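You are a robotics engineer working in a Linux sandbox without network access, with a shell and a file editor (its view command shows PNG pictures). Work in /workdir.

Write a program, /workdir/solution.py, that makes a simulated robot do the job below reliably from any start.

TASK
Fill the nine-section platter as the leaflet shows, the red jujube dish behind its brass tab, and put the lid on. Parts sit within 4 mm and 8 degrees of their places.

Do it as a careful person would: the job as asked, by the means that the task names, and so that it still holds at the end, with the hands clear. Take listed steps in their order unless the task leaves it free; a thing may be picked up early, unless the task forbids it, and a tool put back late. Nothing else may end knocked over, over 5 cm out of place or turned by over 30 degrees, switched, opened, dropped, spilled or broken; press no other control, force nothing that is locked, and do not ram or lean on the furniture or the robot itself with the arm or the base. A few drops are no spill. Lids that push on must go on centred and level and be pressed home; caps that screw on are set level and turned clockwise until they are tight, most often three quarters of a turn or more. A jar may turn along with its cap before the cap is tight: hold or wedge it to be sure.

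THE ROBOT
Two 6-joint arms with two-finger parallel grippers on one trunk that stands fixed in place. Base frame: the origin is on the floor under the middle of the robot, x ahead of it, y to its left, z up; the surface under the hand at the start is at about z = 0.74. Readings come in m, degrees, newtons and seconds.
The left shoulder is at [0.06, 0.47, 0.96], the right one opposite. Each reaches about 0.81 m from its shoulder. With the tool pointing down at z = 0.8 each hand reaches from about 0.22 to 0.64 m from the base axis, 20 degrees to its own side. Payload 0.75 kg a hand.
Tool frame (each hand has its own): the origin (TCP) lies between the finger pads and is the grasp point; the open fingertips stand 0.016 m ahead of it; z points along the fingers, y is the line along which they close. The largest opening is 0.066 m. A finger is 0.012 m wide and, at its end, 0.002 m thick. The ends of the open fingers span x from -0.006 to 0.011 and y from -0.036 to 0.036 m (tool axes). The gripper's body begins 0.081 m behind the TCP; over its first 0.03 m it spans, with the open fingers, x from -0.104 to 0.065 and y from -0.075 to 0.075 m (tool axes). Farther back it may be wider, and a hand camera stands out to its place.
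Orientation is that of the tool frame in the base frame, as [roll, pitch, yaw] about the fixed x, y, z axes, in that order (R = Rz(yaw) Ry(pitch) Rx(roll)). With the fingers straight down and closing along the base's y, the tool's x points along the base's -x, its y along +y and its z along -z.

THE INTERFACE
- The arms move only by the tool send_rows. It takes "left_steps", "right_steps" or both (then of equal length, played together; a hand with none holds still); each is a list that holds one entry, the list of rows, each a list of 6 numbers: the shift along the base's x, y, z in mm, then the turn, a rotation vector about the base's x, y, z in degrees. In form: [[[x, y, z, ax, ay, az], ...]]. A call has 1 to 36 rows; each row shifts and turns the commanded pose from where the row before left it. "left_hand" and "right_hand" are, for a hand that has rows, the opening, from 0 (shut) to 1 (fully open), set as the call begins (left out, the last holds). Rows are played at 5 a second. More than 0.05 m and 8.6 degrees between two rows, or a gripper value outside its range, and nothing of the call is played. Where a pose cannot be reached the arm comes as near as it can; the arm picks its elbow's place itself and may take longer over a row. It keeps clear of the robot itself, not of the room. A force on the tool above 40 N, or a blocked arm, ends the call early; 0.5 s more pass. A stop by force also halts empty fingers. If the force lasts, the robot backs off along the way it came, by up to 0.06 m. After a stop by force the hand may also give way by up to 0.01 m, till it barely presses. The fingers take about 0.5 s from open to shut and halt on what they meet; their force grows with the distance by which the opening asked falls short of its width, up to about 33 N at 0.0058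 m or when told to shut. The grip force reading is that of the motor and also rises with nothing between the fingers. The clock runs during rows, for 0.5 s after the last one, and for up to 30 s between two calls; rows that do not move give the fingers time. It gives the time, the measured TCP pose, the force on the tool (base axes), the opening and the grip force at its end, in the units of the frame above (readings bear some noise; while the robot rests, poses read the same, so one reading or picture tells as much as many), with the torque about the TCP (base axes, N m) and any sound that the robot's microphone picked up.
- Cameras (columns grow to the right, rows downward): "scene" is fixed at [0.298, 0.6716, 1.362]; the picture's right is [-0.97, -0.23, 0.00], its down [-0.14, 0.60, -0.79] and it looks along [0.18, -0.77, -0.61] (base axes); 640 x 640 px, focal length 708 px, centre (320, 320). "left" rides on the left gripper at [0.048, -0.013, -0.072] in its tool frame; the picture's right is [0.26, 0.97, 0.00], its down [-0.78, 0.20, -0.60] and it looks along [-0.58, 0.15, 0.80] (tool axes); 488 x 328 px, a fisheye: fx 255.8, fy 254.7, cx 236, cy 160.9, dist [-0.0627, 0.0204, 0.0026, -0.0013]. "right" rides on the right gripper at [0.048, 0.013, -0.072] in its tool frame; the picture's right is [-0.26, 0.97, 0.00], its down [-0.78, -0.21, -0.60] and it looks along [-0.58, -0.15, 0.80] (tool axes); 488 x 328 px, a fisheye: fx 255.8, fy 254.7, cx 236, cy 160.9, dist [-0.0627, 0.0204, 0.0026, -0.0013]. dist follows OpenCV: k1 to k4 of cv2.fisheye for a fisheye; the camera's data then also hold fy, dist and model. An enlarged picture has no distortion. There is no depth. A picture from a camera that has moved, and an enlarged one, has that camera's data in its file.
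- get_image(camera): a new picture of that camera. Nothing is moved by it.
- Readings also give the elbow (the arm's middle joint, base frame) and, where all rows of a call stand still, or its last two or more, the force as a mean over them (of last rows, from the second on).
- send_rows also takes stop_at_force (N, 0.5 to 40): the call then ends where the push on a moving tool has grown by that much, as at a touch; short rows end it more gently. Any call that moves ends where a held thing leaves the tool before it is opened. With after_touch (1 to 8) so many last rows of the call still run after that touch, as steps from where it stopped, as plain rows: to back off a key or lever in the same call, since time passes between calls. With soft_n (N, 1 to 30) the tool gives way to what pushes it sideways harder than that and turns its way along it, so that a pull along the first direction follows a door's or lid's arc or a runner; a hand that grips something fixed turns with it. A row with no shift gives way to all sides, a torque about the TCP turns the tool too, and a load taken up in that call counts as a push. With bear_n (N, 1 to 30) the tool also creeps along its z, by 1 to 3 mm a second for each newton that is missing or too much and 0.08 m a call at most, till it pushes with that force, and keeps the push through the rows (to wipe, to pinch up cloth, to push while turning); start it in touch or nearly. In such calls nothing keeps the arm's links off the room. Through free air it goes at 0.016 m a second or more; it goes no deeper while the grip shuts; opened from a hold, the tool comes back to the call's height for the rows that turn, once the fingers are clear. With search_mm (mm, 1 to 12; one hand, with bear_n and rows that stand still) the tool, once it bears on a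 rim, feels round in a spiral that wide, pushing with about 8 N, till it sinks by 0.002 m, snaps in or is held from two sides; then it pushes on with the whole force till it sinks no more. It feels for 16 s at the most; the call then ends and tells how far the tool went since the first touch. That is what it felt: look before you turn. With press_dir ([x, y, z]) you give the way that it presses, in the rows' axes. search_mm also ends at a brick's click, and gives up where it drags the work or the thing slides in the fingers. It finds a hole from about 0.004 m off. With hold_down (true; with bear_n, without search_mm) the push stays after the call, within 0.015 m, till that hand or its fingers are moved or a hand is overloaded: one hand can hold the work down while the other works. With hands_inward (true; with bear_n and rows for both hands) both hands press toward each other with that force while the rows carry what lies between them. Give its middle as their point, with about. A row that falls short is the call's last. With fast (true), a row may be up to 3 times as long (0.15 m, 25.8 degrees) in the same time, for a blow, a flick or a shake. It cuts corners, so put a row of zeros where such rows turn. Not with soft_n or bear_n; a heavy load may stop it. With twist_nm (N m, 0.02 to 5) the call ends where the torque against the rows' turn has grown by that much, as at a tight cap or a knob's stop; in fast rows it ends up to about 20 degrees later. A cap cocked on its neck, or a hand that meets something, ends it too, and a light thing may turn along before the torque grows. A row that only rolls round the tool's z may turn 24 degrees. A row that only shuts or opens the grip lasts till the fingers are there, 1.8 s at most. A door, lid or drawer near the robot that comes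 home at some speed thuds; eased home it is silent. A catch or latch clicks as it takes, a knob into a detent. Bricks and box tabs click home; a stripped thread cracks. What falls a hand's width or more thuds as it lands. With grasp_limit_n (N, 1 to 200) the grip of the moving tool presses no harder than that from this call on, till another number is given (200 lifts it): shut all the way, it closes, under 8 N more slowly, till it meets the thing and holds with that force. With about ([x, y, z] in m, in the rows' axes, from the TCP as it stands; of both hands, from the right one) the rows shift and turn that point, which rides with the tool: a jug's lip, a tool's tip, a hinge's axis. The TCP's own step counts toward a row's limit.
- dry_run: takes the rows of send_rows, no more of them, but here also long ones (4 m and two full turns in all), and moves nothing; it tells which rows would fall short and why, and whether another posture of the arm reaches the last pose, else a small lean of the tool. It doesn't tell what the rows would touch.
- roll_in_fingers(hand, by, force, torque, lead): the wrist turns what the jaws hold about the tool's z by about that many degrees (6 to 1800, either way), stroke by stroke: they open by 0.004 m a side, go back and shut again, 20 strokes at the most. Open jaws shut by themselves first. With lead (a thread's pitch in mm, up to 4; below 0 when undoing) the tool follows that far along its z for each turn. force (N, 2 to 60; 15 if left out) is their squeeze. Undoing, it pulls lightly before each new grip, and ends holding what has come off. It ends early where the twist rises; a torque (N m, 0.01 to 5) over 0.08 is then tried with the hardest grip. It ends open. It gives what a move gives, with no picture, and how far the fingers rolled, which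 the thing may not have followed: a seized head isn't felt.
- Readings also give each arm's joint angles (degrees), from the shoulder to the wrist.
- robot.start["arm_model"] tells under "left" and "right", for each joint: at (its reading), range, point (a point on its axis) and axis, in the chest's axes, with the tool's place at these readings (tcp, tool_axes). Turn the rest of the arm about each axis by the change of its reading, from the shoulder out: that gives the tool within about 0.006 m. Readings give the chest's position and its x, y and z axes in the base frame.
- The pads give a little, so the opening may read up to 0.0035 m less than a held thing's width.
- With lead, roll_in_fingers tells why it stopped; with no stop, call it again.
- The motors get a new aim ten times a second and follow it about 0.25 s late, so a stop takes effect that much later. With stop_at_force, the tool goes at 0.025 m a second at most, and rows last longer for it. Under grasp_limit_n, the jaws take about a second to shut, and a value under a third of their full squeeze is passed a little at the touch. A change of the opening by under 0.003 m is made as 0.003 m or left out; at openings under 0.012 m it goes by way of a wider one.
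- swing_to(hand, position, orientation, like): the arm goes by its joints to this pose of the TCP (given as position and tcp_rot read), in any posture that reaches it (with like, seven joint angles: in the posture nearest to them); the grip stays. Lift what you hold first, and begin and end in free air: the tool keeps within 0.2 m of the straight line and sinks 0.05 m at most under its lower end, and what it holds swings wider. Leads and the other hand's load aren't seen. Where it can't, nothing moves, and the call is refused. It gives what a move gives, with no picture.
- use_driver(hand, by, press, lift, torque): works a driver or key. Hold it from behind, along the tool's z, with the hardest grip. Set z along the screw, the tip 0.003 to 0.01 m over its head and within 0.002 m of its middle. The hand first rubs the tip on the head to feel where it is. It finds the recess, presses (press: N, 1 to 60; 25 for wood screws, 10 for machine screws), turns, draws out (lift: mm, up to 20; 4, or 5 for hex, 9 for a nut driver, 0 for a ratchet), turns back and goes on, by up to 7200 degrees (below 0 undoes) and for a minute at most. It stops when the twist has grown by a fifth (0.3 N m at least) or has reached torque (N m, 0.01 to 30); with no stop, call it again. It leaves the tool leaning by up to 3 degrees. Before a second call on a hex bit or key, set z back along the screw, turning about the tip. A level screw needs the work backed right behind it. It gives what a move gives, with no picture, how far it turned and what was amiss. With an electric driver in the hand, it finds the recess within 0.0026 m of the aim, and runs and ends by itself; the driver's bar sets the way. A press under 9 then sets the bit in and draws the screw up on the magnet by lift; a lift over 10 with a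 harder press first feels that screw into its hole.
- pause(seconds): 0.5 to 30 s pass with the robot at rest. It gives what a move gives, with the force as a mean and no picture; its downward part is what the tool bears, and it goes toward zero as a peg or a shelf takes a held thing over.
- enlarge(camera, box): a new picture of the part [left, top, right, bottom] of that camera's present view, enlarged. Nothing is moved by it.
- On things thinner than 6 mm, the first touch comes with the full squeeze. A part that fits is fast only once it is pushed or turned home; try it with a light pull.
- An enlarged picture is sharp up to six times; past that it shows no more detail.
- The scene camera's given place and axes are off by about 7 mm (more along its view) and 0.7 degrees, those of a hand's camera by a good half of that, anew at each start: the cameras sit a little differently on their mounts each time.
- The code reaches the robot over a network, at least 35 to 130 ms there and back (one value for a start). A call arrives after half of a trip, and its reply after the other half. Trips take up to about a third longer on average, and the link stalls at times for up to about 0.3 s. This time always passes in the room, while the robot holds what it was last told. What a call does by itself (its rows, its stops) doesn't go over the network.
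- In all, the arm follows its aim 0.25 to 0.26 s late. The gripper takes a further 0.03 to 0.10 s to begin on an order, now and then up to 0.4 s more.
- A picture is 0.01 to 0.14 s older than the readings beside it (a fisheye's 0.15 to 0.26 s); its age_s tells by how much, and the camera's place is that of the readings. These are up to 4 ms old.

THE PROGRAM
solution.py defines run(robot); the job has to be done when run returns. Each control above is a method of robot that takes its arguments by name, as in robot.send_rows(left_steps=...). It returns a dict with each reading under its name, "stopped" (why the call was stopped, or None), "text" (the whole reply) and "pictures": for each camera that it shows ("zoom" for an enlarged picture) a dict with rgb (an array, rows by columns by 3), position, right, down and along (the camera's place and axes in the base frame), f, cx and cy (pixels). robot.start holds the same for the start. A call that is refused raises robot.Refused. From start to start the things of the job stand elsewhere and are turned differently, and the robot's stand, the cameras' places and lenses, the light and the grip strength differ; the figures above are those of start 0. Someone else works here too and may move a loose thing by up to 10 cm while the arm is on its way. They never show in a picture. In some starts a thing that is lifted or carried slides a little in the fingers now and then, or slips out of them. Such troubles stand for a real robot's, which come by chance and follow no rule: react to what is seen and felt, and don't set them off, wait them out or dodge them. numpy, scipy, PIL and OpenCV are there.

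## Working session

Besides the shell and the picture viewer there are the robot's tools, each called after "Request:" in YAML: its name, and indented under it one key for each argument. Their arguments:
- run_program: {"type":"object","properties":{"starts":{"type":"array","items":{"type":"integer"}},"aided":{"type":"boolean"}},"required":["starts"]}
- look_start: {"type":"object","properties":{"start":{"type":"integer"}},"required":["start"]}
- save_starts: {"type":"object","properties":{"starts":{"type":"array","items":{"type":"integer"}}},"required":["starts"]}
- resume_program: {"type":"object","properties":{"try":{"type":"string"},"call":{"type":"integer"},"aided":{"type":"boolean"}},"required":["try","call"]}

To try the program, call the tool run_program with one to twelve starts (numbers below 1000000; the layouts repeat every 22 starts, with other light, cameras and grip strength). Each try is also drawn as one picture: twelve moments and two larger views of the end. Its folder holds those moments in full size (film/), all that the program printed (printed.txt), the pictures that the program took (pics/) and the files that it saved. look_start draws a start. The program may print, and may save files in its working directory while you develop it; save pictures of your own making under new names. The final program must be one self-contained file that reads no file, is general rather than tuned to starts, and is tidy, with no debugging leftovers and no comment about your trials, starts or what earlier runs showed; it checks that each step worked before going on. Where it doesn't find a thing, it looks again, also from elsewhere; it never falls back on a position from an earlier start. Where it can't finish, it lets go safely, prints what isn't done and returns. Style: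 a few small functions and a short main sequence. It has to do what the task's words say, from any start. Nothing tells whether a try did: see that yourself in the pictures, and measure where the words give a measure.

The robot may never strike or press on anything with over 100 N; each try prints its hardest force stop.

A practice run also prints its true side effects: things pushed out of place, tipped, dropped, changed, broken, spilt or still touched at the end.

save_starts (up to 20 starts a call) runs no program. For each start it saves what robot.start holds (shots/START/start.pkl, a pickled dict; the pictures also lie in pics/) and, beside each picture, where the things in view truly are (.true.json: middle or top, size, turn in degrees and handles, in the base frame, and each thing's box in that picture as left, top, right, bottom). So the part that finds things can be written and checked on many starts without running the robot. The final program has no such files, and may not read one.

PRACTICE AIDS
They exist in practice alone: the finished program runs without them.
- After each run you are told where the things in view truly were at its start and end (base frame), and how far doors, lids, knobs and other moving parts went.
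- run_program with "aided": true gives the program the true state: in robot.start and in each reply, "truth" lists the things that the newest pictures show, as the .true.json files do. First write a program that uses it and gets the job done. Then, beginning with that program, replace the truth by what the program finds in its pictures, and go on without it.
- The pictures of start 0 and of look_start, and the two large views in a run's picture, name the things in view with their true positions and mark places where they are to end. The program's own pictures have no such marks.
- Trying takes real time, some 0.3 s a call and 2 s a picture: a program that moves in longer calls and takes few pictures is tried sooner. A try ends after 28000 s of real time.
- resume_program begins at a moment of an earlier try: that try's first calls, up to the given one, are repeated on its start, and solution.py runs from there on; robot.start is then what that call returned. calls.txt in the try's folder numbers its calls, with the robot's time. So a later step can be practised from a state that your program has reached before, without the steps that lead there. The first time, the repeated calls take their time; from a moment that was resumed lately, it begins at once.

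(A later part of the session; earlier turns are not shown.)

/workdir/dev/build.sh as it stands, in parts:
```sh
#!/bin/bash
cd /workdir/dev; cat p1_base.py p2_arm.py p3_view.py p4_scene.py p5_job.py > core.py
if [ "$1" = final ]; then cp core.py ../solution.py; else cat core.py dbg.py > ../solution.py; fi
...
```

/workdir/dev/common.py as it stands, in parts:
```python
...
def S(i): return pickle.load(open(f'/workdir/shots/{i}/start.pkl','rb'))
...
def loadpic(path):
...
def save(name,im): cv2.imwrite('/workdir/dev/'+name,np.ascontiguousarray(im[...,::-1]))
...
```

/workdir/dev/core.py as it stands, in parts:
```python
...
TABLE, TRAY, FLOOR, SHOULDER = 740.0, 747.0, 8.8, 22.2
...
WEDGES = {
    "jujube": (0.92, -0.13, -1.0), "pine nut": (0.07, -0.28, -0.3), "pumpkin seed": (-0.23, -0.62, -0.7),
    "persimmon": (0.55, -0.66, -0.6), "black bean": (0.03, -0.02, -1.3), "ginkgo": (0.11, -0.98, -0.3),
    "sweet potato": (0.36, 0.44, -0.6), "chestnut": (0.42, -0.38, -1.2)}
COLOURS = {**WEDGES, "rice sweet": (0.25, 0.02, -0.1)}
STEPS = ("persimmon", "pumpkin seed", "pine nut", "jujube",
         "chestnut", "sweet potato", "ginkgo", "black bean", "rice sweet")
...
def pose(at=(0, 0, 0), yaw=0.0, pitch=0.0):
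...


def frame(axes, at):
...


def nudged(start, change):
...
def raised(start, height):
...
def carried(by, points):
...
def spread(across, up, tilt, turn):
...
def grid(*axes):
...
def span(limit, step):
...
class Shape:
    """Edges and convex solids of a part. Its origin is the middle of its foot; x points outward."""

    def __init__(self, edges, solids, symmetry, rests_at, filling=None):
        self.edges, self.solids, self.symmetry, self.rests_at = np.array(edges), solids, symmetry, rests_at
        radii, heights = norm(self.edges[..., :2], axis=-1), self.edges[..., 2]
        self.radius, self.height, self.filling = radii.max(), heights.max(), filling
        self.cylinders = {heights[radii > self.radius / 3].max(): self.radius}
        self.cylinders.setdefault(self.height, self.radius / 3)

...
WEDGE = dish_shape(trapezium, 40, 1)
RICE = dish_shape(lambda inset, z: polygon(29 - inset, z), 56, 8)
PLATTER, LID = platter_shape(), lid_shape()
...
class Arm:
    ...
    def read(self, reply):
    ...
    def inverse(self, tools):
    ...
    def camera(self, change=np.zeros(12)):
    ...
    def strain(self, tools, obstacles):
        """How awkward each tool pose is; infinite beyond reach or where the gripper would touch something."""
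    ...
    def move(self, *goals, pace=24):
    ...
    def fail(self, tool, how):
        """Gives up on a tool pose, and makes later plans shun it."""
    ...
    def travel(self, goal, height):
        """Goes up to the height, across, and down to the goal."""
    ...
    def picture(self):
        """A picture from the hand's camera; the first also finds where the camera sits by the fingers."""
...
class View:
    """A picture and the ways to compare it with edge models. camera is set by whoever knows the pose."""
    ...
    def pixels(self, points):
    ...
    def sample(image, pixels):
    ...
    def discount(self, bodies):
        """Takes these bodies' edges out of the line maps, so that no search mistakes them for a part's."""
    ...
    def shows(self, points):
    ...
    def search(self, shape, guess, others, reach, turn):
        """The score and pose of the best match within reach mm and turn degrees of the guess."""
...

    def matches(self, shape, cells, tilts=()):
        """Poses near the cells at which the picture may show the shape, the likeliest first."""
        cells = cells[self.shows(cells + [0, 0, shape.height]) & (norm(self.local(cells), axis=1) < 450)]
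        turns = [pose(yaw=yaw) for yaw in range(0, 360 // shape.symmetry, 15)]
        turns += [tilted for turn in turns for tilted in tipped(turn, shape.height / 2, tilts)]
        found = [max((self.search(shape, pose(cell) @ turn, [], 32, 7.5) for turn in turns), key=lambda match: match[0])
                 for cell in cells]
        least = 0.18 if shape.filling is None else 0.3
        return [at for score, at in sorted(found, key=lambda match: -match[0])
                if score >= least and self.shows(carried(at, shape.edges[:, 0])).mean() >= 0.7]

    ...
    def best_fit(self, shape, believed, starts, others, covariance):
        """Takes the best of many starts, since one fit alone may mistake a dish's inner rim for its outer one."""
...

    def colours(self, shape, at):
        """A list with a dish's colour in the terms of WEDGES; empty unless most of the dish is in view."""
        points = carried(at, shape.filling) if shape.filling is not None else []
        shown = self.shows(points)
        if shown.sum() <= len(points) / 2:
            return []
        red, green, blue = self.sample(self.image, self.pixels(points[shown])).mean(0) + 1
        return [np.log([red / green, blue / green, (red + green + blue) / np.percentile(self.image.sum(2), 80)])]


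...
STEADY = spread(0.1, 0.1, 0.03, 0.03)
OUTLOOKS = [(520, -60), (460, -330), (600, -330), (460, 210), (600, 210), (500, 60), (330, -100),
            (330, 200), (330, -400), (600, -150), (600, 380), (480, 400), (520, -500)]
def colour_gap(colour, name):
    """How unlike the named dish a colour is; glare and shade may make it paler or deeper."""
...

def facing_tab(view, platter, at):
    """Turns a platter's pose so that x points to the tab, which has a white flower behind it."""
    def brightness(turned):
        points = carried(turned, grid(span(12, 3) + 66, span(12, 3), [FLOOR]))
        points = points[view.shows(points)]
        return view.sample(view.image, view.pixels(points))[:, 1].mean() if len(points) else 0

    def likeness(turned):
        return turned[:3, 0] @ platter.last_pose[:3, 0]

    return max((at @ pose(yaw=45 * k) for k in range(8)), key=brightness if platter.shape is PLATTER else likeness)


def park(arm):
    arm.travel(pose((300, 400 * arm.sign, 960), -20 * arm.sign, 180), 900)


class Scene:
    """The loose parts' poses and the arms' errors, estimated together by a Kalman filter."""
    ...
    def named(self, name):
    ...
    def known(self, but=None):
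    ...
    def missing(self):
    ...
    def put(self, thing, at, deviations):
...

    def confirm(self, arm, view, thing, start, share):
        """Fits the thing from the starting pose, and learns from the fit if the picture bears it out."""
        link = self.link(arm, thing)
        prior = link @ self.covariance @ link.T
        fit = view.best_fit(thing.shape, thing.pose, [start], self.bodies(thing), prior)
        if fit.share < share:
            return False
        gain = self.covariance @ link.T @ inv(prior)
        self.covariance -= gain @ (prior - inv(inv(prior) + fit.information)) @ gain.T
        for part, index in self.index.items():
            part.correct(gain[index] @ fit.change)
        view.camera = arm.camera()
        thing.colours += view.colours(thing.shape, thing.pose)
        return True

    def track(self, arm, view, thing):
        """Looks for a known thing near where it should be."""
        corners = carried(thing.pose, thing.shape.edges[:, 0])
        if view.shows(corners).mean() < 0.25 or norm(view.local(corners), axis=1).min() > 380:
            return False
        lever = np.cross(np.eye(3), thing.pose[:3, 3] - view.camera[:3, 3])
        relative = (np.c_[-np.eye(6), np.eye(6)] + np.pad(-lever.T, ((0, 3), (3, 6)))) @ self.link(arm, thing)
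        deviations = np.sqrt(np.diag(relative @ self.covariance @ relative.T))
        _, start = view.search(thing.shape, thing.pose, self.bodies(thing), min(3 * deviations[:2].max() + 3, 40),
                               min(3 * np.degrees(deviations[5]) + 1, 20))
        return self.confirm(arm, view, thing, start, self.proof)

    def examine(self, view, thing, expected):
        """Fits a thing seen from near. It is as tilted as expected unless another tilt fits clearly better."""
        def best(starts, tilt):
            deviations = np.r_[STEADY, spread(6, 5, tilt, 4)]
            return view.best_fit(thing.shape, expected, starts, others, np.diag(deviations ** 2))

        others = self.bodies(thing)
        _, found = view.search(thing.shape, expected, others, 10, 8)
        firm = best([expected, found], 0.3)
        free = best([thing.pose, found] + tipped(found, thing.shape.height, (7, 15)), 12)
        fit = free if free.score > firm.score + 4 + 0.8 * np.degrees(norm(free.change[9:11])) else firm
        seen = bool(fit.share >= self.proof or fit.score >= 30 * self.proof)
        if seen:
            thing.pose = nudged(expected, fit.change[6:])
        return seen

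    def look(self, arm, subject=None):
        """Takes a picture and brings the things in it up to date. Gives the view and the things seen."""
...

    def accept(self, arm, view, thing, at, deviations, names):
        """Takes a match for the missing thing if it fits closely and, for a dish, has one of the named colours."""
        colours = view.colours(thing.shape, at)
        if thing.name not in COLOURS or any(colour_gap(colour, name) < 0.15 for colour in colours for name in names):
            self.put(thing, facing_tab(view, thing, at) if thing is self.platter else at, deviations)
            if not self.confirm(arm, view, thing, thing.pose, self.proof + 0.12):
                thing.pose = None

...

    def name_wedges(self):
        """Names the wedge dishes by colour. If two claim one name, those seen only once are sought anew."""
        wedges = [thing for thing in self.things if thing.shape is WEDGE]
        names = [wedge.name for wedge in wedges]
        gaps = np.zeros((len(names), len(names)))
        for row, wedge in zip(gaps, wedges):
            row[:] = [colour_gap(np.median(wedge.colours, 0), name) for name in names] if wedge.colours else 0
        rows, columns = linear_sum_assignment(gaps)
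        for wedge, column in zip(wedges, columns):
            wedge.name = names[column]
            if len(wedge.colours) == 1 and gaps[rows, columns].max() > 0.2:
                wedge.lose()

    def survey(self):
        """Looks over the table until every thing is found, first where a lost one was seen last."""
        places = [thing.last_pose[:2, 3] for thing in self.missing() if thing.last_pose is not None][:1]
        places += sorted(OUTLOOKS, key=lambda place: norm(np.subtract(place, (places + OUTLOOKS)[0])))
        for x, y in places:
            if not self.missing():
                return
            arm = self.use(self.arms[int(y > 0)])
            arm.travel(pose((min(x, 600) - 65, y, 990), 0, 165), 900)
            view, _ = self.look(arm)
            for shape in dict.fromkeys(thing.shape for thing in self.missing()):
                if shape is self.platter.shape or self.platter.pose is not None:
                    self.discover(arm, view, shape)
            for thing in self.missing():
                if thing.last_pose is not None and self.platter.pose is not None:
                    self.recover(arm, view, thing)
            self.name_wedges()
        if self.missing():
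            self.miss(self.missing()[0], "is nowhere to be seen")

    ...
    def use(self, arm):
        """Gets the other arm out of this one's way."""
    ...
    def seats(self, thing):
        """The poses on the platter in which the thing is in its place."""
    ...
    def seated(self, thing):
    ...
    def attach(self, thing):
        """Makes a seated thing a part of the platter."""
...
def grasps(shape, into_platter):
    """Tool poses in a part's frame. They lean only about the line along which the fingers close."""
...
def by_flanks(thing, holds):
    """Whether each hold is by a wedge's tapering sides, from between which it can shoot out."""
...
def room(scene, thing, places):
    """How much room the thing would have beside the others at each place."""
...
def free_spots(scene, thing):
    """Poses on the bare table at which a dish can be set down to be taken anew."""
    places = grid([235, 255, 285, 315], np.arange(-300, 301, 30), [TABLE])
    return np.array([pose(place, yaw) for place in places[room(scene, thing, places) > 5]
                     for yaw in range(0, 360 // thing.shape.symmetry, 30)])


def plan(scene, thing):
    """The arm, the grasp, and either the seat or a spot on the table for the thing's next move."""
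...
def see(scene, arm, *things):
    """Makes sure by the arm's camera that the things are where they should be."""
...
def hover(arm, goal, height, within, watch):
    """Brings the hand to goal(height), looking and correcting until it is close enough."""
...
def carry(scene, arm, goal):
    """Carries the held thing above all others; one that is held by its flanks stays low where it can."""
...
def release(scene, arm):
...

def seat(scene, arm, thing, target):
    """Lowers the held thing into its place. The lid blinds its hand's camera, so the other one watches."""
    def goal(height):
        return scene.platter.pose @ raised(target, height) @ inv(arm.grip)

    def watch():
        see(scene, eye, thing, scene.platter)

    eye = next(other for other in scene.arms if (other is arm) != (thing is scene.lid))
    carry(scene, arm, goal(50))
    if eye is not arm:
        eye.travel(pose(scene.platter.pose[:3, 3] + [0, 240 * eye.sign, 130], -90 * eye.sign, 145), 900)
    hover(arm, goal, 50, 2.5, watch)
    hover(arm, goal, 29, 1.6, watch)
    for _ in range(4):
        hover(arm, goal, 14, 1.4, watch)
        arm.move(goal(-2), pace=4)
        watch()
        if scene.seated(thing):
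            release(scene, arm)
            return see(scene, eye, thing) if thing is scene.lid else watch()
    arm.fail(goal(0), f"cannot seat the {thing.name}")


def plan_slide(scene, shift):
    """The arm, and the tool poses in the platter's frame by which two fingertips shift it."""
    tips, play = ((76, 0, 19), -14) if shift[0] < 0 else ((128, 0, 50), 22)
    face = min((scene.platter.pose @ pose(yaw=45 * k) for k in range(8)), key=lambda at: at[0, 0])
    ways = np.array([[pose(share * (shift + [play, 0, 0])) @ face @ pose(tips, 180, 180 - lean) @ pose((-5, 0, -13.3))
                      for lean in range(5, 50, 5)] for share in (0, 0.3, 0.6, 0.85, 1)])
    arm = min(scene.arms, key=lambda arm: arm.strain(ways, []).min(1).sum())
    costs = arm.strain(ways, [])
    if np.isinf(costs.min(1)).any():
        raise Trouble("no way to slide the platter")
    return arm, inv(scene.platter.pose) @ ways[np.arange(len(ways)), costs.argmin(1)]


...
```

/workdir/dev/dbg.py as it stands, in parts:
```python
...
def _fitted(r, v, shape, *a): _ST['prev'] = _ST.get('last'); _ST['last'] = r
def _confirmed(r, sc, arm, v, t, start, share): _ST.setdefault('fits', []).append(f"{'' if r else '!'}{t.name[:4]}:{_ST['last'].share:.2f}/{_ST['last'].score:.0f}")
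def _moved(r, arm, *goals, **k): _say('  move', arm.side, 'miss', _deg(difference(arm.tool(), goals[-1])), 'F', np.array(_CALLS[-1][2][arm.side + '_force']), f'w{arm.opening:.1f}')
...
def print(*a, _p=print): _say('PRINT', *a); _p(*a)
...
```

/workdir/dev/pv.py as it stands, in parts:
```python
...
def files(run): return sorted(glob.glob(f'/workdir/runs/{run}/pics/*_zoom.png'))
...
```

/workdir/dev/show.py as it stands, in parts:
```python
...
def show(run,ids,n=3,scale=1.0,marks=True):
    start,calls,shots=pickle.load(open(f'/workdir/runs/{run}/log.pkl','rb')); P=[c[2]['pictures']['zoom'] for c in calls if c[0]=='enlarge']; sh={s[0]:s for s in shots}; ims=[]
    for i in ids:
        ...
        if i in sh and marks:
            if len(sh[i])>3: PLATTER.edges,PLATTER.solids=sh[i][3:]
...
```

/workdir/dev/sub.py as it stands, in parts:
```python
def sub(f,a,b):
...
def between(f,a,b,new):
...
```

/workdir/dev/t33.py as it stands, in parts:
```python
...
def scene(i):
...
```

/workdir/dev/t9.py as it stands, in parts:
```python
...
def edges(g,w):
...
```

```bash
cd /workdir/dev; cat > t40.py <<'EOF'
# flower / tab features for every picture in which the empty platter was seen
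import sys,glob,pickle
from core import *
np.set_printoptions(precision=2,suppress=True,linewidth=200)
rows=[]
for d in sorted(glob.glob('/workdir/runs/0*/log.pkl')):
    if int(d.split('/')[3][:3])<12: continue
    s,C,sh=pickle.load(open(d,'rb')); P=[c[2] for c in C if c[0]=='enlarge']
    n0=len(PLATTER.edges)
    for x in sh:
        if len(x)<4 or len(x[3])!=n0: continue
        pl=[t for t in x[2] if t[0]=='platter' and t[2]]
        if not pl or norm(x[1][:3,3]-pl[0][1][:3,3])<170: continue
        rows.append((d.split('/')[3],x[0],P[x[0]]['pictures']['zoom'],x[1],pl[0][1]))
print(len(rows)); pickle.dump(rows,open('tabs.pkl','wb'))
# average the first section, seen from above
acc=[];
for r,i,p,cam,at in rows[::3]:
    v=View(p); v.camera=cam; g=grid(np.arange(30,100,.25),np.arange(-30,30,.25),[FLOOR]); X=carried(at,g)
    if v.shows(X).all(): acc.append(v.sample(v.image,v.pixels(X).reshape(280,240,2)))
import common; m=np.median(acc,0); common.save('a.png',np.hstack([m]+acc[:4]).clip(0,255).astype(np.uint8)); w=m[...,1]>110; xs,ys=np.nonzero(w); print(30+xs.mean()/4,-30+ys.mean()/4,30+xs.min()/4,30+xs.max()/4)
EOF
python t40.py; grep -h discover ../runs/01[4-7]*/log.txt ../runs/020*/log.txt | grep -o '!\?\(plat\|lid\):[0-9.]*/[-0-9inf]*' | sort | awk -F'[:/]' '{k=$1; a[k]=a[k]" "$2"/"$3} END{for(k in a) print k":"a[k]}' | cut -c1-900
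```

```text
215
!lid: 0.50/2 0.52/6 0.53/3 0.54/3 0.56/4 0.57/1 0.59/6 0.59/6 0.64/6 0.65/3 0.68/10 0.75/12
plat: 0.89/52 0.94/102 0.94/76 0.94/93 0.95/105 0.95/118 0.95/96 0.96/107 0.96/111 0.97/112 0.97/116 0.97/116 0.98/111 0.98/122 0.98/138 0.98/139 0.98/139 0.98/145 0.99/110 0.99/122 0.99/123 0.99/126 0.99/139 0.99/141 1.00/119 1.00/124 1.00/124 1.00/135 1.00/136 1.00/143
lid: 0.92/36 0.94/41 0.96/45 0.97/43 0.98/33 0.98/36 0.98/36 0.98/36 0.98/36 0.98/38 0.98/39 0.98/51 0.98/53 0.99/33 0.99/41 0.99/42 0.99/43 0.99/51 1.00/44 1.00/44 1.00/46 1.00/48 1.00/48 1.00/51 1.00/52 1.00/53
!plat: 0.91/76Traceback (most recent call last):
  File "/workdir/dev/t40.py", line 20, in <module>
    if v.shows(X).all(): acc.append(v.sample(v.image,v.pixels(X).reshape(280,240,2)))
       ~~~~~~~^^^
  File "/workdir/dev/core.py", line 429, in shows
    return self.sample(self.free, self.pixels(points)) > 0.99 if len(points) else np.zeros(0, bool)
           ~~~~~~~~~~~^^^^^^^^^^^^^^^^^^^^^^^^^^^^^^^^
  File "/workdir/dev/core.py", line 383, in sample
    return cv2.remap(image, at, None, cv2.INTER_LINEAR).reshape(pixels.shape[:-1] + image.shape[2:])
           ~~~~~~~~~^^^^^^^^^^^^^^^^^^^^^^^^^^^^^^^^^^^
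cv2.error: OpenCV(4.12.0) /io/opencv/modules/imgproc/src/imgwarp.cpp:1713: error: (-215:Assertion failed) dst.cols < SHRT_MAX && dst.rows < SHRT_MAX && src.cols < SHRT_MAX && src.rows < SHRT_MAX in function 'remap'
```

View /workdir/dev/a.png

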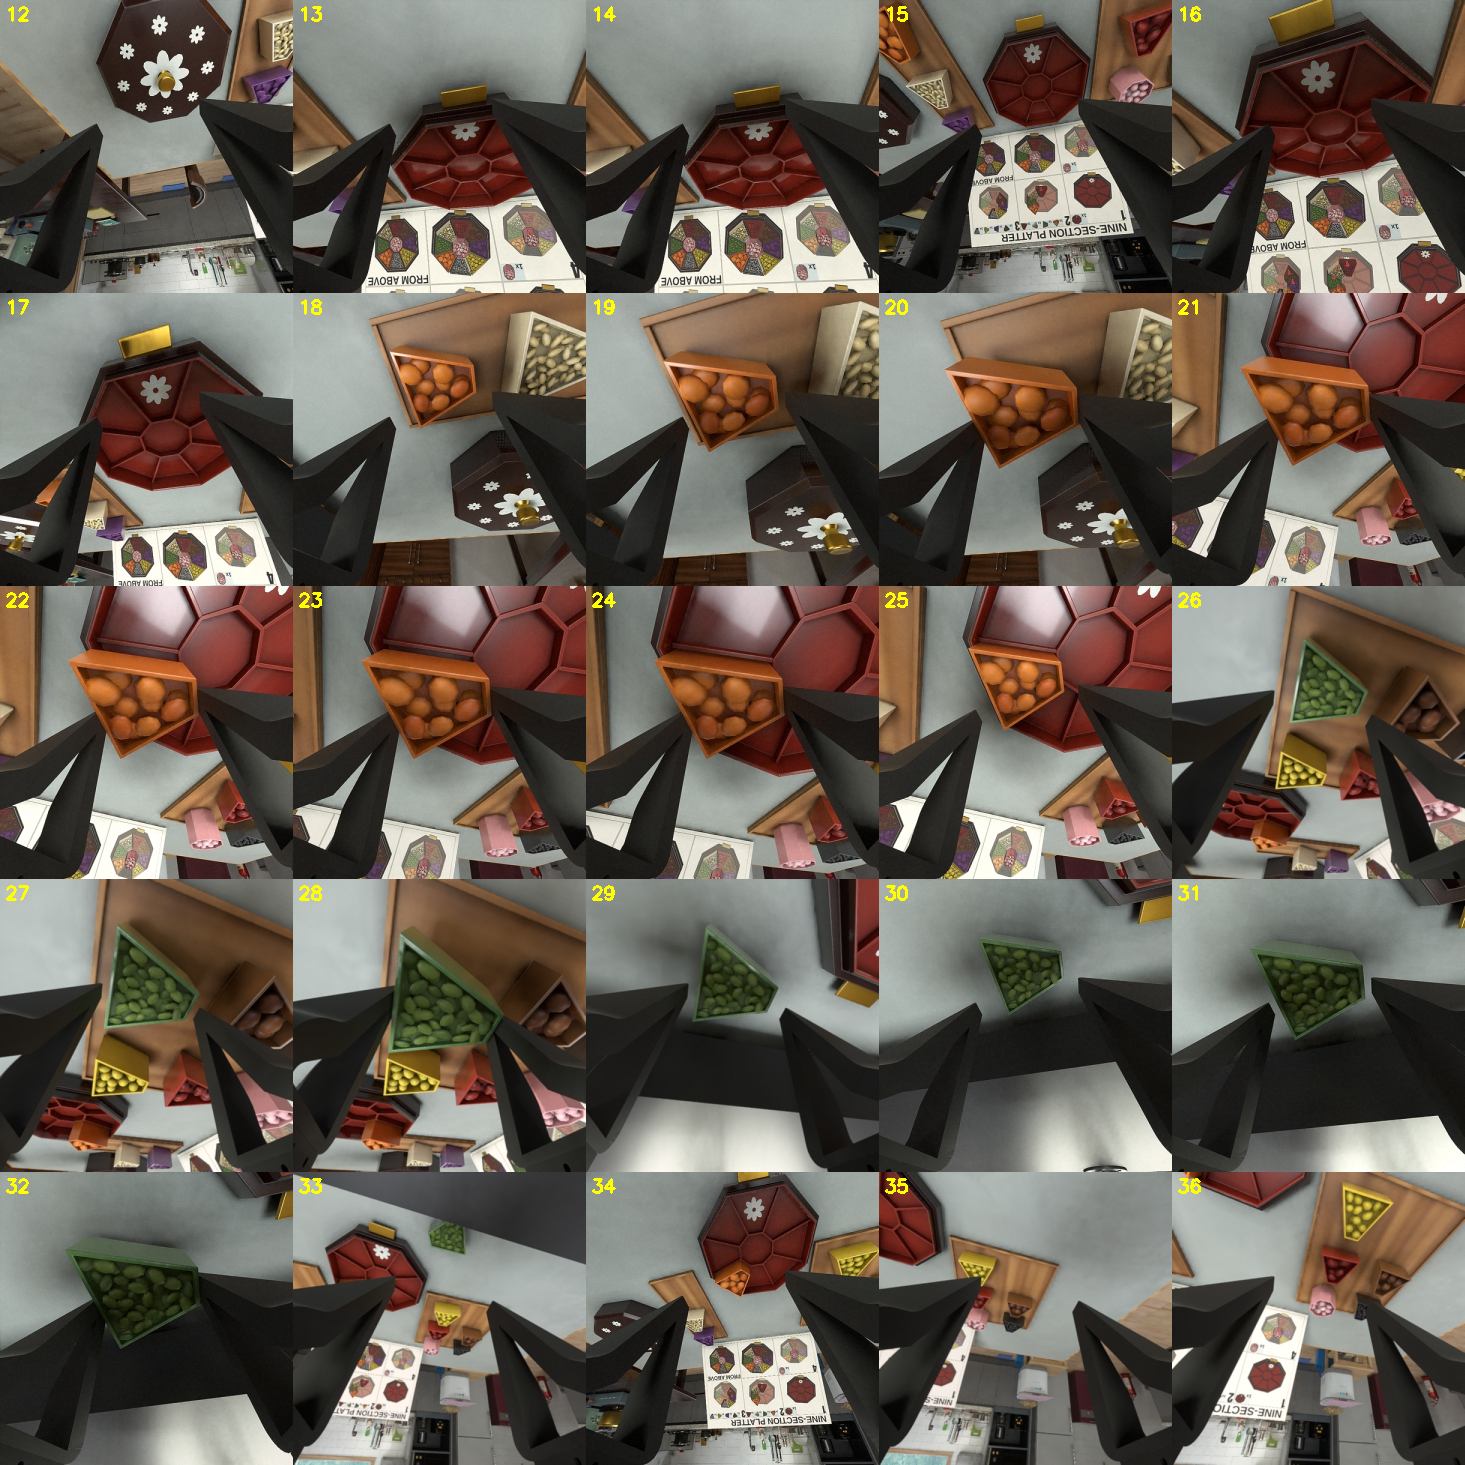

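```bash
cd /workdir/dev; cat > t41.py <<'EOF'
import pickle
from core import *
np.set_printoptions(precision=2,suppress=True,linewidth=200)
rows=pickle.load(open('tabs.pkl','rb'))
acc=[]
for r,i,p,cam,at in rows[::3]:
    v=View(p); v.camera=cam; g=grid(np.arange(30,100,.5),np.arange(-30,30,.5),[FLOOR]); X=carried(at,g)
    if v.shows(X).all(): acc.append(v.sample(v.image,v.pixels(X).reshape(140,120,2)))
m=np.median(acc,0); w=m[...,1]>90; xs,ys=np.nonzero(w); print(len(acc),30+xs.mean()/2,-30+ys.mean()/2,30+xs.min()/2,30+xs.max()/2)
out=[]
for r,i,p,cam,at in rows:
    v=View(p); side='l' if 0 else None; v.camera=cam
    def col(T,g):
        X=carried(T,g); s=v.shows(X)
        return v.sample(v.image,v.pixels(X)).mean(0)+5 if s.all() else np.full(3,np.nan)
    F=[]
    for k in range(8):
        T=at@pose(yaw=45*k)
        fl=col(T,grid(span(6,2)+64,span(6,2),[FLOOR])); tb=col(T,grid(span(3,2)+113,span(15,3),[14.5]))
        F.append([np.log(fl[1]/fl[0]),np.log(tb[1]/tb[2]),np.log(tb[0]/tb[1])])
    out.append((r,i,np.array(F)))
A=np.array([o[2] for o in out]); q=[0,1,5,50,95,99,100]
for j,n in enumerate(['flower G/R','tab G/B','tab R/G']): print(n,'true',np.nanpercentile(A[:,0,j],q),'other',np.nanpercentile(A[:,1:,j],q))
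for r,i,F in out:
    ok=(F[:,0]>-0.3)&(F[:,1]>0.5)
    if ok[1:].any(): print('FALSE',r,i,F[ok])
    if not ok[0] and not np.isnan(F[0]).any(): print('miss',r,i,F[0])
EOF
python t41.py
```

```text
30 65.6175 0.1201923076923066 49.0 82.5
flower G/R true [-0.87 -0.11 -0.06 -0.01  0.04  0.06  0.07] other [-1.31 -1.22 -1.11 -0.89 -0.08  0.03  0.12]
tab G/B true [-0.01  0.76  1.    1.09  1.23  1.31  1.37] other [-0.08 -0.03 -0.01  0.07  0.64  0.77  1.03]
tab R/G true [-0.08  0.11  0.18  0.25  0.32  0.35  0.39] other [-0.13 -0.12 -0.09  0.03  1.27  1.39  1.45]
FALSE 020_start105 4 [[0.03 1.01 0.27]]
miss 020_start105 4 [-0.87 -0.01 -0.08]
FALSE 020_start105 7 [[0.03 1.03 0.28]]
```

```bash
cd /workdir/dev; cat t36.py | head -40; cat > t42.py <<'EOF'
import pickle,glob,json,time
from core import *
import common
from pv import files
np.set_printoptions(precision=2,suppress=True,linewidth=200)
s,C,sh=pickle.load(open('/workdir/runs/020_start109/log.pkl','rb'))
class R:
    start=s; Refused=KeyError
sc=Scene(R)
P=[c[2] for c in C if c[0]=='enlarge']
for arm,o in zip(sc.arms,P[:2]):
    arm.read(o); R.enlarge=staticmethod(lambda **k:o); arm.picture()
F=files('019_start109')
for i in (33,34,47,61):
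    p=common.loadpic(F[i]); arm=sc.arms[int(p['position'][1]>0)]
    R.enlarge=staticmethod(lambda **k:{'pictures':{'zoom':p}})
    told=frame(Rotation.from_matrix(np.c_[p['right'],p['down'],p['along']]).as_matrix(),1000*p['position'])
    arm.joints=arm.inverse(told@inv(arm.mount)); arm.opening=66; v=arm.picture(); v.camera=arm.camera()
    for at in v.matches(WEDGE,grid(np.arange(230,300,60),np.arange(-120,200,60),[TRAY])):
        f=v.best_fit(WEDGE,at,[at],[],np.diag(np.r_[STEADY,spread(30,4,.5,20)]**2)); c=v.colours(WEDGE,at)
        print(i,at[:3,3],round(np.degrees(np.arctan2(at[1,0],at[0,0]))),round(f.share,2),round(f.score,1),f.change[6:9],c,[round(colour_gap(x,'pumpkin seed'),2) for x in c])
EOF
python t42.py
```

```text
from core import *
import pickle,time,sys
from multiprocessing import Pool
cv2.setNumThreads(1)
np.set_printoptions(precision=2,suppress=True,linewidth=200)
def work(a):
    run,pic,name,last=a
    s,C,sh=pickle.load(open(f'../runs/{run}/log.pkl','rb')); sh={x[0]:x for x in sh}
    class R:
        start=s
        def enlarge(camera,box): return R.cur
    sc=Scene(R); n=-1
    for k,kw,o in C:
        if k!='enlarge':
            for a in sc.arms: a.read(o)
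            continue
        n+=1; arm=next(a for a in sc.arms if a.side==kw['camera']); R.cur=o
        if n<2: arm.picture()
        if n==pic: break
    v=arm.picture(); v.camera=sh[n][1]
    B=[({'platter':Shape(sh[n][3],sh[n][4],1,TABLE),'lid':LID,'rice sweet':RICE}.get(t[0],WEDGE),t[1]) for t in sh[n][2] if t[0]!=name and not(name=='lid' and 0)]
    shape={'lid':LID,'rice sweet':RICE}.get(name,WEDGE)
    t0=time.time(); v.discount(B); cells=grid(span(120,60),span(120,60),shape.rests_at+np.array([2,20,42]))+[*last,0]
    M=v.matches(shape,cells,(14,27)); out=f'{run} {pic} {name} {len(M)} {time.time()-t0:.0f}s'; m=0
    for at in M:
        g=min([colour_gap(c,name) for c in v.colours(shape,at)]+[9]) if name!='lid' else 0
        if g>0.15: continue
        f=v.best_fit(shape,at,[at],B,np.diag(np.r_[spread(2,2,.5,.5),spread(30,10,8,20)]**2)); A=nudged(at,f.change[6:]); m+=1
        if m<=3 or f.share>.92 and m<6: out+=f"\n   search {v.search(shape,at,[],1,.1)[0]:.2f} gap {g:.2f} share {f.share:.2f} score {f.score:.0f} {carried(A,np.array([[0,0,shape.height/2]]))[0].round()} tilt {np.degrees(np.arccos(A[2,2])):.0f} yaw {np.degrees(np.arctan2(A[1,0],A[0,0]))+90:.0f}"
    return out
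if __name__=='__main__':
    J=eval(sys.argv[1])
    with Pool(2) as p: print('\n'.join(p.map(work,J,1)))Traceback (most recent call last):
  File "/workdir/dev/t42.py", line 12, in <module>
    arm.read(o); R.enlarge=staticmethod(lambda **k:o); arm.picture()
    ~~~~~~~~^^^
  File "/workdir/dev/core.py", line 216, in read
    turn = Rotation.from_euler("xyz", reply[self.side + "_tcp_rot"], degrees=True)
                                      ~~~~~^^^^^^^^^^^^^^^^^^^^^^^^
KeyError: 'right_tcp_rot'
```

```bash
cd /workdir/dev; cat > lab.py <<'EOF'
import pickle,glob,json,time,functools
from core import *
import common
from pv import files
cv2.setNumThreads(1)
np.set_printoptions(precision=2,suppress=True,linewidth=200)
class Run:
    """a logged try: views, poses and truth for each picture"""
    def __init__(s,run):
        s.start,s.C,sh=pickle.load(open(f'/workdir/runs/{run}/log.pkl','rb')); s.sh={x[0]:x for x in sh}; s.Refused=KeyError
        s.sc=Scene(s); s.P=[]; last=s.start
        for k,kw,o in s.C:
            if k=='enlarge': s.P.append((kw['camera'],last,o))
            else: last=o
        s.view(0); s.view(1)
    def enlarge(s,**k): return s.cur
    def view(s,i):
        side,last,s.cur=s.P[i]; s.arm=arm=next(a for a in s.sc.arms if a.side==side); arm.read(last); v=arm.picture()
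        if i in s.sh: v.camera=s.sh[i][1].copy()
        return v
    def bodies(s,i,but=None):
        x=s.sh[i]; return [({'platter':Shape(x[3],x[4],1,TABLE),'lid':LID,'rice sweet':RICE}.get(t[0],WEDGE),t[1]) for t in x[2] if t[0]!=but]
    def truth(s,i): return {t['name'].replace(' dish',''):t for t in s.P[i][2].get('truth',[])}
    def foreign(s,png,side=None):
        p=common.loadpic(png); arm=s.sc.arms[int(p['position'][1]>0) if side is None else side]; s.cur={'pictures':{'zoom':p}}
        told=frame(Rotation.from_matrix(np.c_[p['right'],p['down'],p['along']]).as_matrix(),1000*p['position'])
        arm.joints=arm.inverse(told@inv(arm.mount)); arm.opening=66; v=arm.picture(); v.camera=arm.camera(); return v
def yaw_of(T): return np.degrees(np.arctan2(T[1,0],T[0,0]))
EOF
grep -m1 SURVEY ../runs/020_start109/log.txt | sed 's/.*\] \(\[.*\] \[.*\]\)$/\1/'; cat > t42.py <<'EOF'
from lab import *
import re
R=Run('020_start109'); L=[l for l in open('/workdir/runs/020_start109/log.txt') if 'SURVEY' in l][-1]
for a,o in zip(R.sc.arms,re.findall(r'\[([^\]]*)\]',L)[-2:]): a.offsets=np.radians(np.array(o.split(),float)); print(o)
F=files('019_start109')
for i in (33,47,61):
    v=R.foreign(F[i],1)
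    for at in v.matches(WEDGE,grid(np.arange(230,300,60),np.arange(-120,200,60),[TRAY])):
        f=v.best_fit(WEDGE,at,[at],[],np.diag(np.r_[STEADY,spread(30,4,.5,20)]**2)); c=v.colours(WEDGE,at)
        print(i,at[:3,3],round(yaw_of(at)),round(f.share,2),round(f.score,1),f.change[6:9],c,[round(colour_gap(x,'pumpkin seed'),2) for x in c])
    T=pose((219,52,740),114); print('true',v.search(WEDGE,T,[],10,8)[0],v.shows(carried(T,WEDGE.edges[:,0])).mean(), v.shows(np.array([[230,60,787.]])),v.pixels(T[:3,3])); f=v.best_fit(WEDGE,T,[T],[],np.diag(np.r_[STEADY,spread(30,4,.5,20)]**2)); print(f.share,f.score,v.colours(WEDGE,T))
EOF
python t42.py
```

```text
[ 0.2  0.3 -0.6 -1.4  1.5 -0.5] [-0.2  0.2 -1.  -0.1  1.1 -0.7]
 0.2  0.4 -0.5 -1.4  1.3 -0.3
-0.4  0.3 -0.7  0.3  0.5 -0.9
33 [290. -96. 747.] -135 0.86 10.1 [ 0.37  1.93 -1.23] [array([ 1.01, -0.22, -1.04], dtype=float32)] [np.float64(1.16)]
33 [286.44 -17.78 747.  ] 11 0.83 7.9 [-1.03 -3.08  1.33] [array([ 0.89, -0.17, -1.02], dtype=float32)] [np.float64(1.05)]
33 [290. -92. 747.] -131 0.88 11.3 [ 0.91 -0.49  1.69] [array([ 1.02, -0.22, -1.03], dtype=float32)] [np.float64(1.17)]
true 0.31244686 1.0 [ True] [256.82  89.71]
0.723404255319149 6.676435228896433 [array([-0.21, -0.57, -0.91], dtype=float32)]
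47 [290. -96. 747.] -135 0.9 10.0 [-0.05  2.   -0.11] [array([ 0.97, -0.2 , -1.  ], dtype=float32)] [np.float64(1.12)]
47 [304.22 -17.78 747.  ] 128 0.93 10.5 [-1.38  0.18 -0.57] [array([ 0.97, -0.19, -1.02], dtype=float32)] [np.float64(1.12)]
47 [290. -92. 747.] -131 0.9 11.5 [ 5.27 -3.73 -0.8 ] [array([ 0.99, -0.21, -1.01], dtype=float32)] [np.float64(1.14)]
true 0.31076488 1.0 [ True] [263.62  78.4 ]
0.6875 5.98046421415022 [array([-0.21, -0.57, -0.88], dtype=float32)]
true 0.0 0.0 [False] [ 400.86 -862.23]
0 -inf []
```

```bash
cd /workdir/dev; cat > t43.py <<'EOF'
from lab import *
import sys
from multiprocessing import Pool
def row(a):
    name,x=a
    s=common.S(3)
    class R: start=s; Refused=KeyError
    sc=Scene(R); sc.platter.pose=pose((360,-40,TABLE),180); t=sc.named(name); out=f'{x:4d} '
    for y in range(-420,421,70):
        n=0; Y=range(0,360//t.shape.symmetry,30 if t.shape is WEDGE else 15)
        if np.hypot(x-360,y+40)<150: out+='   .'; continue
        for yaw in Y:
            T=pose((x,y,TABLE),yaw); H=np.vstack([grasps(t.shape,True),grasps(t.shape,False)])
            n+=np.isinf(min(a.strain(T@H,[sc.platter]).min() for a in sc.arms))
        out+=f'{n:4d}'
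    return out
if __name__=='__main__':
    with Pool(2) as p:
        for name in ('ginkgo','rice sweet'):
            print(name,' '.join(map(str,range(-420,421,70)))); print('\n'.join(p.map(row,[(name,x) for x in (740,710,680,650,620,580,500,400,300,260,235,215,200)])))
EOF
python t43.py; python slips.py 020; python - <<'EOF'
import sys; sys.path.insert(0,'/workdir/dev')
import common,numpy as np
s=common.S(3); print(s['arm_model']['left']['range']); print(s['arm_model']['left']['at'])
print({k:(v.get('centre'),v.get('size')) for k,v in common.truth(3).items() if 'dish' not in k or 'tray' in k})
EOF
```

```text
ginkgo -420 -350 -280 -210 -140 -70 0 70 140 210 280 350 420
 740    0   4   4  12  12  12  12  12  12  12   4   4   0
 710    0   0   4   4  12  12  12  12  12   4   4   0   0
 680    0   0   0   0   8  12  12  12   8   0   0   0   0
 650    0   0   0   0   0   9  12   9   0   0   0   0   0
 620    0   0   0   0   0   2  12   4   0   0   0   0   0
 580    0   0   0   0   0   0   4   0   0   0   0   0   0
 500    0   0   0   0   0   .   .   0   0   0   0   0   0
 400    0   0   0   0   .   .   .   .   0   0   0   0   0
 300    0   0   0   0   .   .   .   .   0   0   0   0   0
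 260    0   0   0   0   .   .   .   .   0   0   0   0   0
 235    0   0   0   0   0   .   .   0   0   0   0   0   0
 215    8   8   8   8   8   .   8   8   8   8   8   8   8
 200    8   8   8   8   8   8   8   8   8   8   8   8   8
rice sweet -420 -350 -280 -210 -140 -70 0 70 140 210 280 350 420
 740    0   0   0   3   3   3   3   3   3   3   0   0   0
 710    0   0   0   0   3   3   3   3   3   0   0   0   0
 680    0   0   0   0   0   3   3   3   0   0   0   0   0
 650    0   0   0   0   0   1   3   1   0   0   0   0   0
 620    0   0   0   0   0   0   3   0   0   0   0   0   0
 580    0   0   0   0   0   0   0   0   0   0   0   0   0
 500    0   0   0   0   0   .   .   0   0   0   0   0   0
 400    0   0   0   0   .   .   .   .   0   0   0   0   0
 300    0   0   0   0   .   .   .   .   0   0   0   0   0
 260    0   0   0   0   .   .   .   .   0   0   0   0   0
 235    0   0   0   0   0   .   .   0   0   0   0   0   0
 215    0   0   0   0   0   .   0   0   0   0   0   0   0
 200    2   2   2   2   2   2   2   2   2   2   2   2   2
20_start105 56 persi  90 lean 0 seat tilt0 row 9 hand moved [-17.  46.  57.] [ 463. -193.  791.] y-83.0 t0 -> [ 447. -173.  769.] y-60.0 t6 []
20_start109 221 ginkg  90 lean 10 spot [235.  60.] tilt0 row 6 hand moved [-28.  -6.  63.] [520. 105. 791.] y-87.0 t0 -> [528. 105. 767.] y-87.0 t0 []
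20_start109 251 ginkg  -90 lean 17 seat tilt0 row 7 hand moved [ 0. -1. 26.] [315. 122. 760.] y-150.0 t0 -> [318. 114. 760.] y-146.0 t0 []
20_start109 288 black  180 lean 17 spot [285.  90.] tilt0 row 7 hand moved [-0. -0. 26.] [619. 220. 767.] y-94.0 t0 -> [610. 221. 767.] y-98.0 t0 []
[[-175.0, 175.0], [-104.0, 70.0], [0.0, 0.0], [2.0, 178.0], [-175.0, 175.0], [-105.0, 126.0], [-175.0, 175.0]]
[52.53, 20.37, 0.0, 77.11, 0.04, 83.28, 52.38]
{'eight-sided platter': ([0.531, -0.037, 0.757], [0.208, 0.224, 0.034]), 'platter lid': ([0.52, -0.425, 0.779], [0.208, 0.208, 0.079]), 'slim dish tray': ([0.535, -0.242, 0.745], [0.115, 0.29, 0.011]), 'wide dish tray': ([0.525, 0.215, 0.745], [0.24, 0.29, 0.011]), 'nine-section platter leaflet': ([0.806, -0.063, 0.873], [0.42, 0.193, 0.265])}
```

```bash
cd /workdir/dev; cat t33.py; grep -h PLAN ../runs/01[4-6]*/log.txt ../runs/020*/log.txt | grep -o 'spot \[ *[0-9]*' | sort | uniq -c
```

```text
exec(open('t26.py').read().split('for i in range')[0])
from multiprocessing import Pool
def scene(i):
    sc=Scene(R(i)); P=eng.true_poses([x for x in truth(i).values() if 'leaf' not in x['name']])
    for x in sc.things:
        k=next((k for k in P if k.startswith(x.name+' d') or k=={'platter':'eight-sided platter','lid':'platter lid'}.get(x.name)),None)
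        if k: x.pose=P[k].copy(); x.pose[:3,3]*=1000
    sc.platter.pose[0,3]=WORK_X+8
    return sc
def work(i):
    out=[]
    for name in ('sweet potato','black bean'):
        sc=scene(i)
        for n in STEPS[:STEPS.index(name)]:
            x=sc.named(n); x.pose=sc.platter.pose@sc.seats(x)[0]; sc.attach(x)
        x=sc.named(name)
        if x.pose is None: continue
        at=x.pose[:3,3].copy(); y0=np.degrees(np.arctan2(x.pose[1,0],x.pose[0,0])); o=''
        for yaw in range(-180,180,15):
            x.pose=pose(at+[10,0,0],yaw)
            try: a,g,tg,inp=plan(sc,x); o+=('f' if open_way(sc,x,tg) else 'H') if by_flanks(x,g) else '.'
            except Trouble: o+='X'
        out.append(f"{at[:2]} {y0:4.0f} {o}")
    return f"{i:2d} "+' | '.join(out)
if __name__=='__main__':
    with Pool(2) as p: print('\n'.join(p.map(work,range(0,22),1)))
      7 spot [ 285
      5 spot [ 315
     12 spot [235
     10 spot [285
     20 spot [315
```

```bash
cd /workdir/dev; cat > t44.py <<'EOF'
exec(open('t33.py').read().split('def work')[0])
import core,sys
XS=eval(sys.argv[1])
def fs(scene,thing):
    places = grid(XS, np.arange(-300, 301, 30), [TABLE])
    return np.array([pose(place, yaw) for place in places[room(scene, thing, places) > 5] for yaw in range(0, 360 // thing.shape.symmetry, 30)])
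core.free_spots=fs
def work(i):
    sc=scene(i); out=''; worst=0; moves=0
    for n in STEPS:
        x=sc.named(n)
        if x.pose is None: continue
        for k in range(4):
            try: a,g,tg,inp=core.plan(sc,x)
            except Trouble: out+='X'; break
            O=sc.known(x); T=sc.platter.pose@tg if inp else tg; c=max(a.strain((x.pose@g)[None],O)[0],a.strain((T@g)[None],O)[0]); worst=max(worst,c); moves+=1
            if not inp: out+=('f' if by_flanks(x,g) else 's')+f'{T[0,3]:.0f}({c:.0f})'
            x.pose=T
            if inp: break
        x.pose=sc.platter.pose@sc.seats(x)[0]; sc.attach(x); out+='.'
    return f'{i:2d} moves {moves} worst {worst:.1f} {out}'
if __name__=='__main__':
    with Pool(2) as p: print('\n'.join(p.map(work,range(0,22,2),1)))
EOF
python t44.py "[235,255,285,315]"; python t44.py "[255,285,315]"
```

```text
 0 moves 11 worst 4.5 .s285(0)......s315(2)..
 2 moves 11 worst 2.7 .s235(0)......f285(1)..
 4 moves 11 worst 2.5 .s235(1)......s235(1)..
 6 moves 12 worst 3.7 .s285(0)....f315(1)..f285(2)..
 8 moves 11 worst 4.9 .....f315(3)..f315(1)..
10 moves 11 worst 3.5 .s285(0)......s315(2)..
12 moves 11 worst 3.5 .s285(0)......f315(0)..
14 moves 11 worst 4.8 .....f315(3)..f315(1)..
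16 moves 11 worst 3.0 .s235(1)......f315(1)..
18 moves 11 worst 2.5 .s285(0)......s285(2)..
20 moves 11 worst 2.8 .s235(0)......s235(3)..
 0 moves 11 worst 4.5 .s285(0)......s315(2)..
 2 moves 11 worst 2.7 .s255(1)......f285(1)..
 4 moves 11 worst 2.5 .s285(0)......s285(1)..
 6 moves 12 worst 3.7 .s285(0)....f315(1)..f285(2)..
 8 moves 11 worst 4.9 .....f315(3)..f315(1)..
10 moves 11 worst 3.5 .s285(0)......s315(2)..
12 moves 11 worst 3.5 .s285(0)......f315(0)..
14 moves 11 worst 4.8 .....f315(3)..f315(1)..
16 moves 11 worst 3.2 .s285(0)......f315(1)..
18 moves 11 worst 2.5 .s285(0)......s285(2)..
20 moves 11 worst 2.8 .s255(1)......s285(2)..
```

```bash
cd /workdir/dev; python - <<'EOF'
from sub import *
# --- view
between('p3_view.py','    def colours(self, shape, at):',None,'''    def colours(self, points):
        """A list with the colour at the points, in the terms of WEDGES; empty unless most of them are in view."""
        shown = self.shows(points)
        if shown.sum() <= len(points) / 2:
            return []
        red, green, blue = self.sample(self.image, self.pixels(points[shown])).mean(0) + 1
        return [np.log([red / green, blue / green, (red + green + blue) / np.percentile(self.image.sum(2), 80)])]


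''')
sub('p3_view.py','''    def matches(self, shape, cells, tilts=()):''','''    def matches(self, shape, cells, least, tilts=()):''')
sub('p3_view.py','''        least = 0.18 if shape.filling is None else 0.3
''','')
sub('p1_base.py','symmetry, rests_at, filling=None):','symmetry, rests_at, filling=np.zeros((0, 3))):')
# --- scene
between('p4_scene.py','def facing_tab(','def park(','''def shows_tab(view, at):
    """Whether the picture shows the white flower and the brass tab along the x of this platter pose."""
    flower, tab = (view.colours(carried(at, grid(span(3, 1) + x, span(9, 3), [z]))) for x, z in ((65, FLOOR), (113, 14.5)))
    return bool(flower and tab) and flower[0][0] < 0.4 and tab[0][1] < -0.6


def facing_tab(view, platter, at):
    """A list with the platter's pose turned so that x points to the tab; empty if the picture leaves that open."""
    turns = [at @ pose(yaw=45 * k) for k in range(8)]
    if platter.shape is PLATTER:
        return [turned for turned in turns if shows_tab(view, turned)]
    return [max(turns, key=lambda turned: turned[:3, 0] @ platter.last_pose[:3, 0])]


''')
between('p4_scene.py','    def confirm(self','        gain = ','''    def proves(self, fit, margin=0.0):
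        return bool(fit.share >= self.proof + margin or fit.score >= 30 * self.proof)

    def confirm(self, arm, view, thing, start, margin=0.0):
        """Fits the thing from the starting pose, and learns from the fit if the picture bears it out."""
        link = self.link(arm, thing)
        prior = link @ self.covariance @ link.T
        fit = view.best_fit(thing.shape, thing.pose, [start], self.bodies(thing), prior)
        if not self.proves(fit, margin):
            return False
''')
sub('p4_scene.py','thing.colours += view.colours(thing.shape, thing.pose)','thing.colours += view.colours(carried(thing.pose, thing.shape.filling))')
sub('p4_scene.py','if view.shows(corners).mean() < 0.25 or','if view.shows(corners).sum() < min(len(corners) / 4, 20) or')
sub('p4_scene.py','self.confirm(arm, view, thing, start, self.proof)','self.confirm(arm, view, thing, start)')
sub('p4_scene.py','''        seen = bool(fit.share >= self.proof or fit.score >= 30 * self.proof)
        if seen:
            thing.pose = nudged(expected, fit.change[6:])
        return seen
''','''        if self.proves(fit):
            thing.pose = nudged(expected, fit.change[6:])
        return self.proves(fit)
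''')
between('p4_scene.py','    def accept(self','    def name_wedges','''    def accept(self, arm, view, thing, at, deviations):
        """Takes a match for the missing thing if it fits closely."""
        for turned in facing_tab(view, thing, at) if thing is self.platter else [at]:
            self.put(thing, turned, deviations)
            if not self.confirm(arm, view, thing, turned, 0.12):
                thing.pose = None

    def discover(self, arm, view, shape):
        """Searches the table for the missing things of this shape."""
        names = [thing.name for thing in self.things if thing.shape is shape]
        least, deviations = (0.3, spread(30, 4, 0.5, 20)) if names[0] in COLOURS else (0.18, spread(30, 0.3, 0.1, 20))
        for at in view.matches(shape, grid(np.arange(230, 720, 60), np.arange(-600, 601, 60), [shape.rests_at]), least):
            thing = next((thing for thing in self.missing() if thing.shape is shape), None)
            apart = all(norm(other.pose[:2, 3] - at[:2, 3]) > other.shape.radius for other in self.known())
            if thing and apart and coloured(view, shape, at, names):
                self.accept(arm, view, thing, at, deviations)

    def recover(self, arm, view, thing):
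        """Searches around where a thing was lost: it may have landed tilted, or on top of others."""
        cells = grid(span(120, 60), span(120, 60), TABLE + np.array([4, 25, 49])) + thing.last_pose[:3, 3] * [1, 1, 0]
        others, deviations = self.bodies(), spread(30, 10, 8, 20)
        covariance = np.diag(np.r_[STEADY, deviations] ** 2)
        view.discount(others)
        matches = [at for at in view.matches(thing.shape, cells, 0.2, (14, 27)) if coloured(view, thing.shape, at, [thing.name])]
        for at in sorted(matches, key=lambda at: -view.best_fit(thing.shape, at, [at], others, covariance).score):
            if thing.pose is None:
                self.accept(arm, view, thing, at, deviations)

''')
sub('p4_scene.py','def shows_tab(','''def coloured(view, shape, at, names):
    """Whether a match has the colour of one of the named parts. Only dishes are told by colour."""
    colours = view.colours(carried(at, shape.filling))
    return any(name not in COLOURS or any(colour_gap(colour, name) < 0.15 for colour in colours) for name in names)


def shows_tab(''')
between('p4_scene.py','    def survey(self)','            view, _ = self.look(arm)','''    def survey(self):
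        """Looks over the table until every thing is found: first, also from near, where a lost one was seen last."""
        lost = [thing.last_pose[:2, 3] for thing in self.missing() if thing.last_pose is not None][:1]
        places = [(x - back, y, z) for x, y in lost for back, z in ((65, 990), (20, 880), (100, 880))]
        places += [(x - 65, y, 990) for x, y in sorted(OUTLOOKS, key=lambda at: norm(np.subtract(at, (lost + OUTLOOKS)[0])))]
        for x, y, z in places:
            if not self.missing():
                return
            arm = self.use(self.arms[int(y > 0)])
            arm.travel(pose((np.clip(x, 190, 535), y, z), 0, 165), 900)
''')
# --- job
sub('p5_job.py','grid([235, 255, 285, 315]','grid([255, 285, 315]')
between('p5_job.py','def seat(scene','def plan_slide','''def seat(scene, arm, thing, target):
    """Lowers the held thing into its place. The lid blinds its hand's camera, so the other one watches."""
    def goal(height):
        return scene.platter.pose @ raised(target, height) @ inv(arm.grip)

    def watch(*others):
        see(scene, eye, thing, *others)

    eye = next(other for other in scene.arms if (other is arm) != (thing is scene.lid))
    carry(scene, arm, goal(50))
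    if eye is not arm:
        eye.travel(pose(scene.platter.pose[:3, 3] + [0, 240 * eye.sign, 130], -90 * eye.sign, 145), 900)
    for height, within in ((50, 2.5), (29, 1.6)):  # any lower, the thing may hide the platter
        hover(arm, goal, height, within, lambda: watch(scene.platter))
    for _ in range(4):
        hover(arm, goal, 14, 1.4, watch)
        arm.move(goal(-2), pace=4)
        watch()
        if scene.seated(thing):
            release(scene, arm)
            return watch()
    arm.fail(goal(0), f"cannot seat the {thing.name}")


''')
sub('dbg.py','def _confirmed(r, sc, arm, v, t, start, share)','def _confirmed(r, sc, arm, v, t, start, margin=0)')
EOF
grep -n 'filling' core.py p*.py | grep -v '^core'; tail -3 p3_view.py; head -5 p4_scene.py; ./build.sh
```

```text
p1_base.py:113:    def __init__(self, edges, solids, symmetry, rests_at, filling=np.zeros((0, 3))):
p1_base.py:116:        self.radius, self.height, self.filling = radii.max(), heights.max(), filling
p1_base.py:128:    filling = np.vstack([(rim + share * (np.roll(rim, 1, 0) - rim)) * [scale, scale, 1]
p1_base.py:131:    return Shape(edges, [solid(foot, rim)], symmetry, TRAY, filling)
p4_scene.py:17:    colours = view.colours(carried(at, shape.filling))
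p4_scene.py:96:        thing.colours += view.colours(carried(thing.pose, thing.shape.filling))
        return [np.log([red / green, blue / green, (red + green + blue) / np.percentile(self.image.sum(2), 80)])]


# ---------------------------------------------------------------- what is where

PROOF = 0.8  # the share of a part's edges that a picture has to show
STEADY = spread(0.1, 0.1, 0.03, 0.03)
OUTLOOKS = [(520, -60), (460, -330), (600, -330), (460, 210), (600, 210), (500, 60), (330, -100),
```

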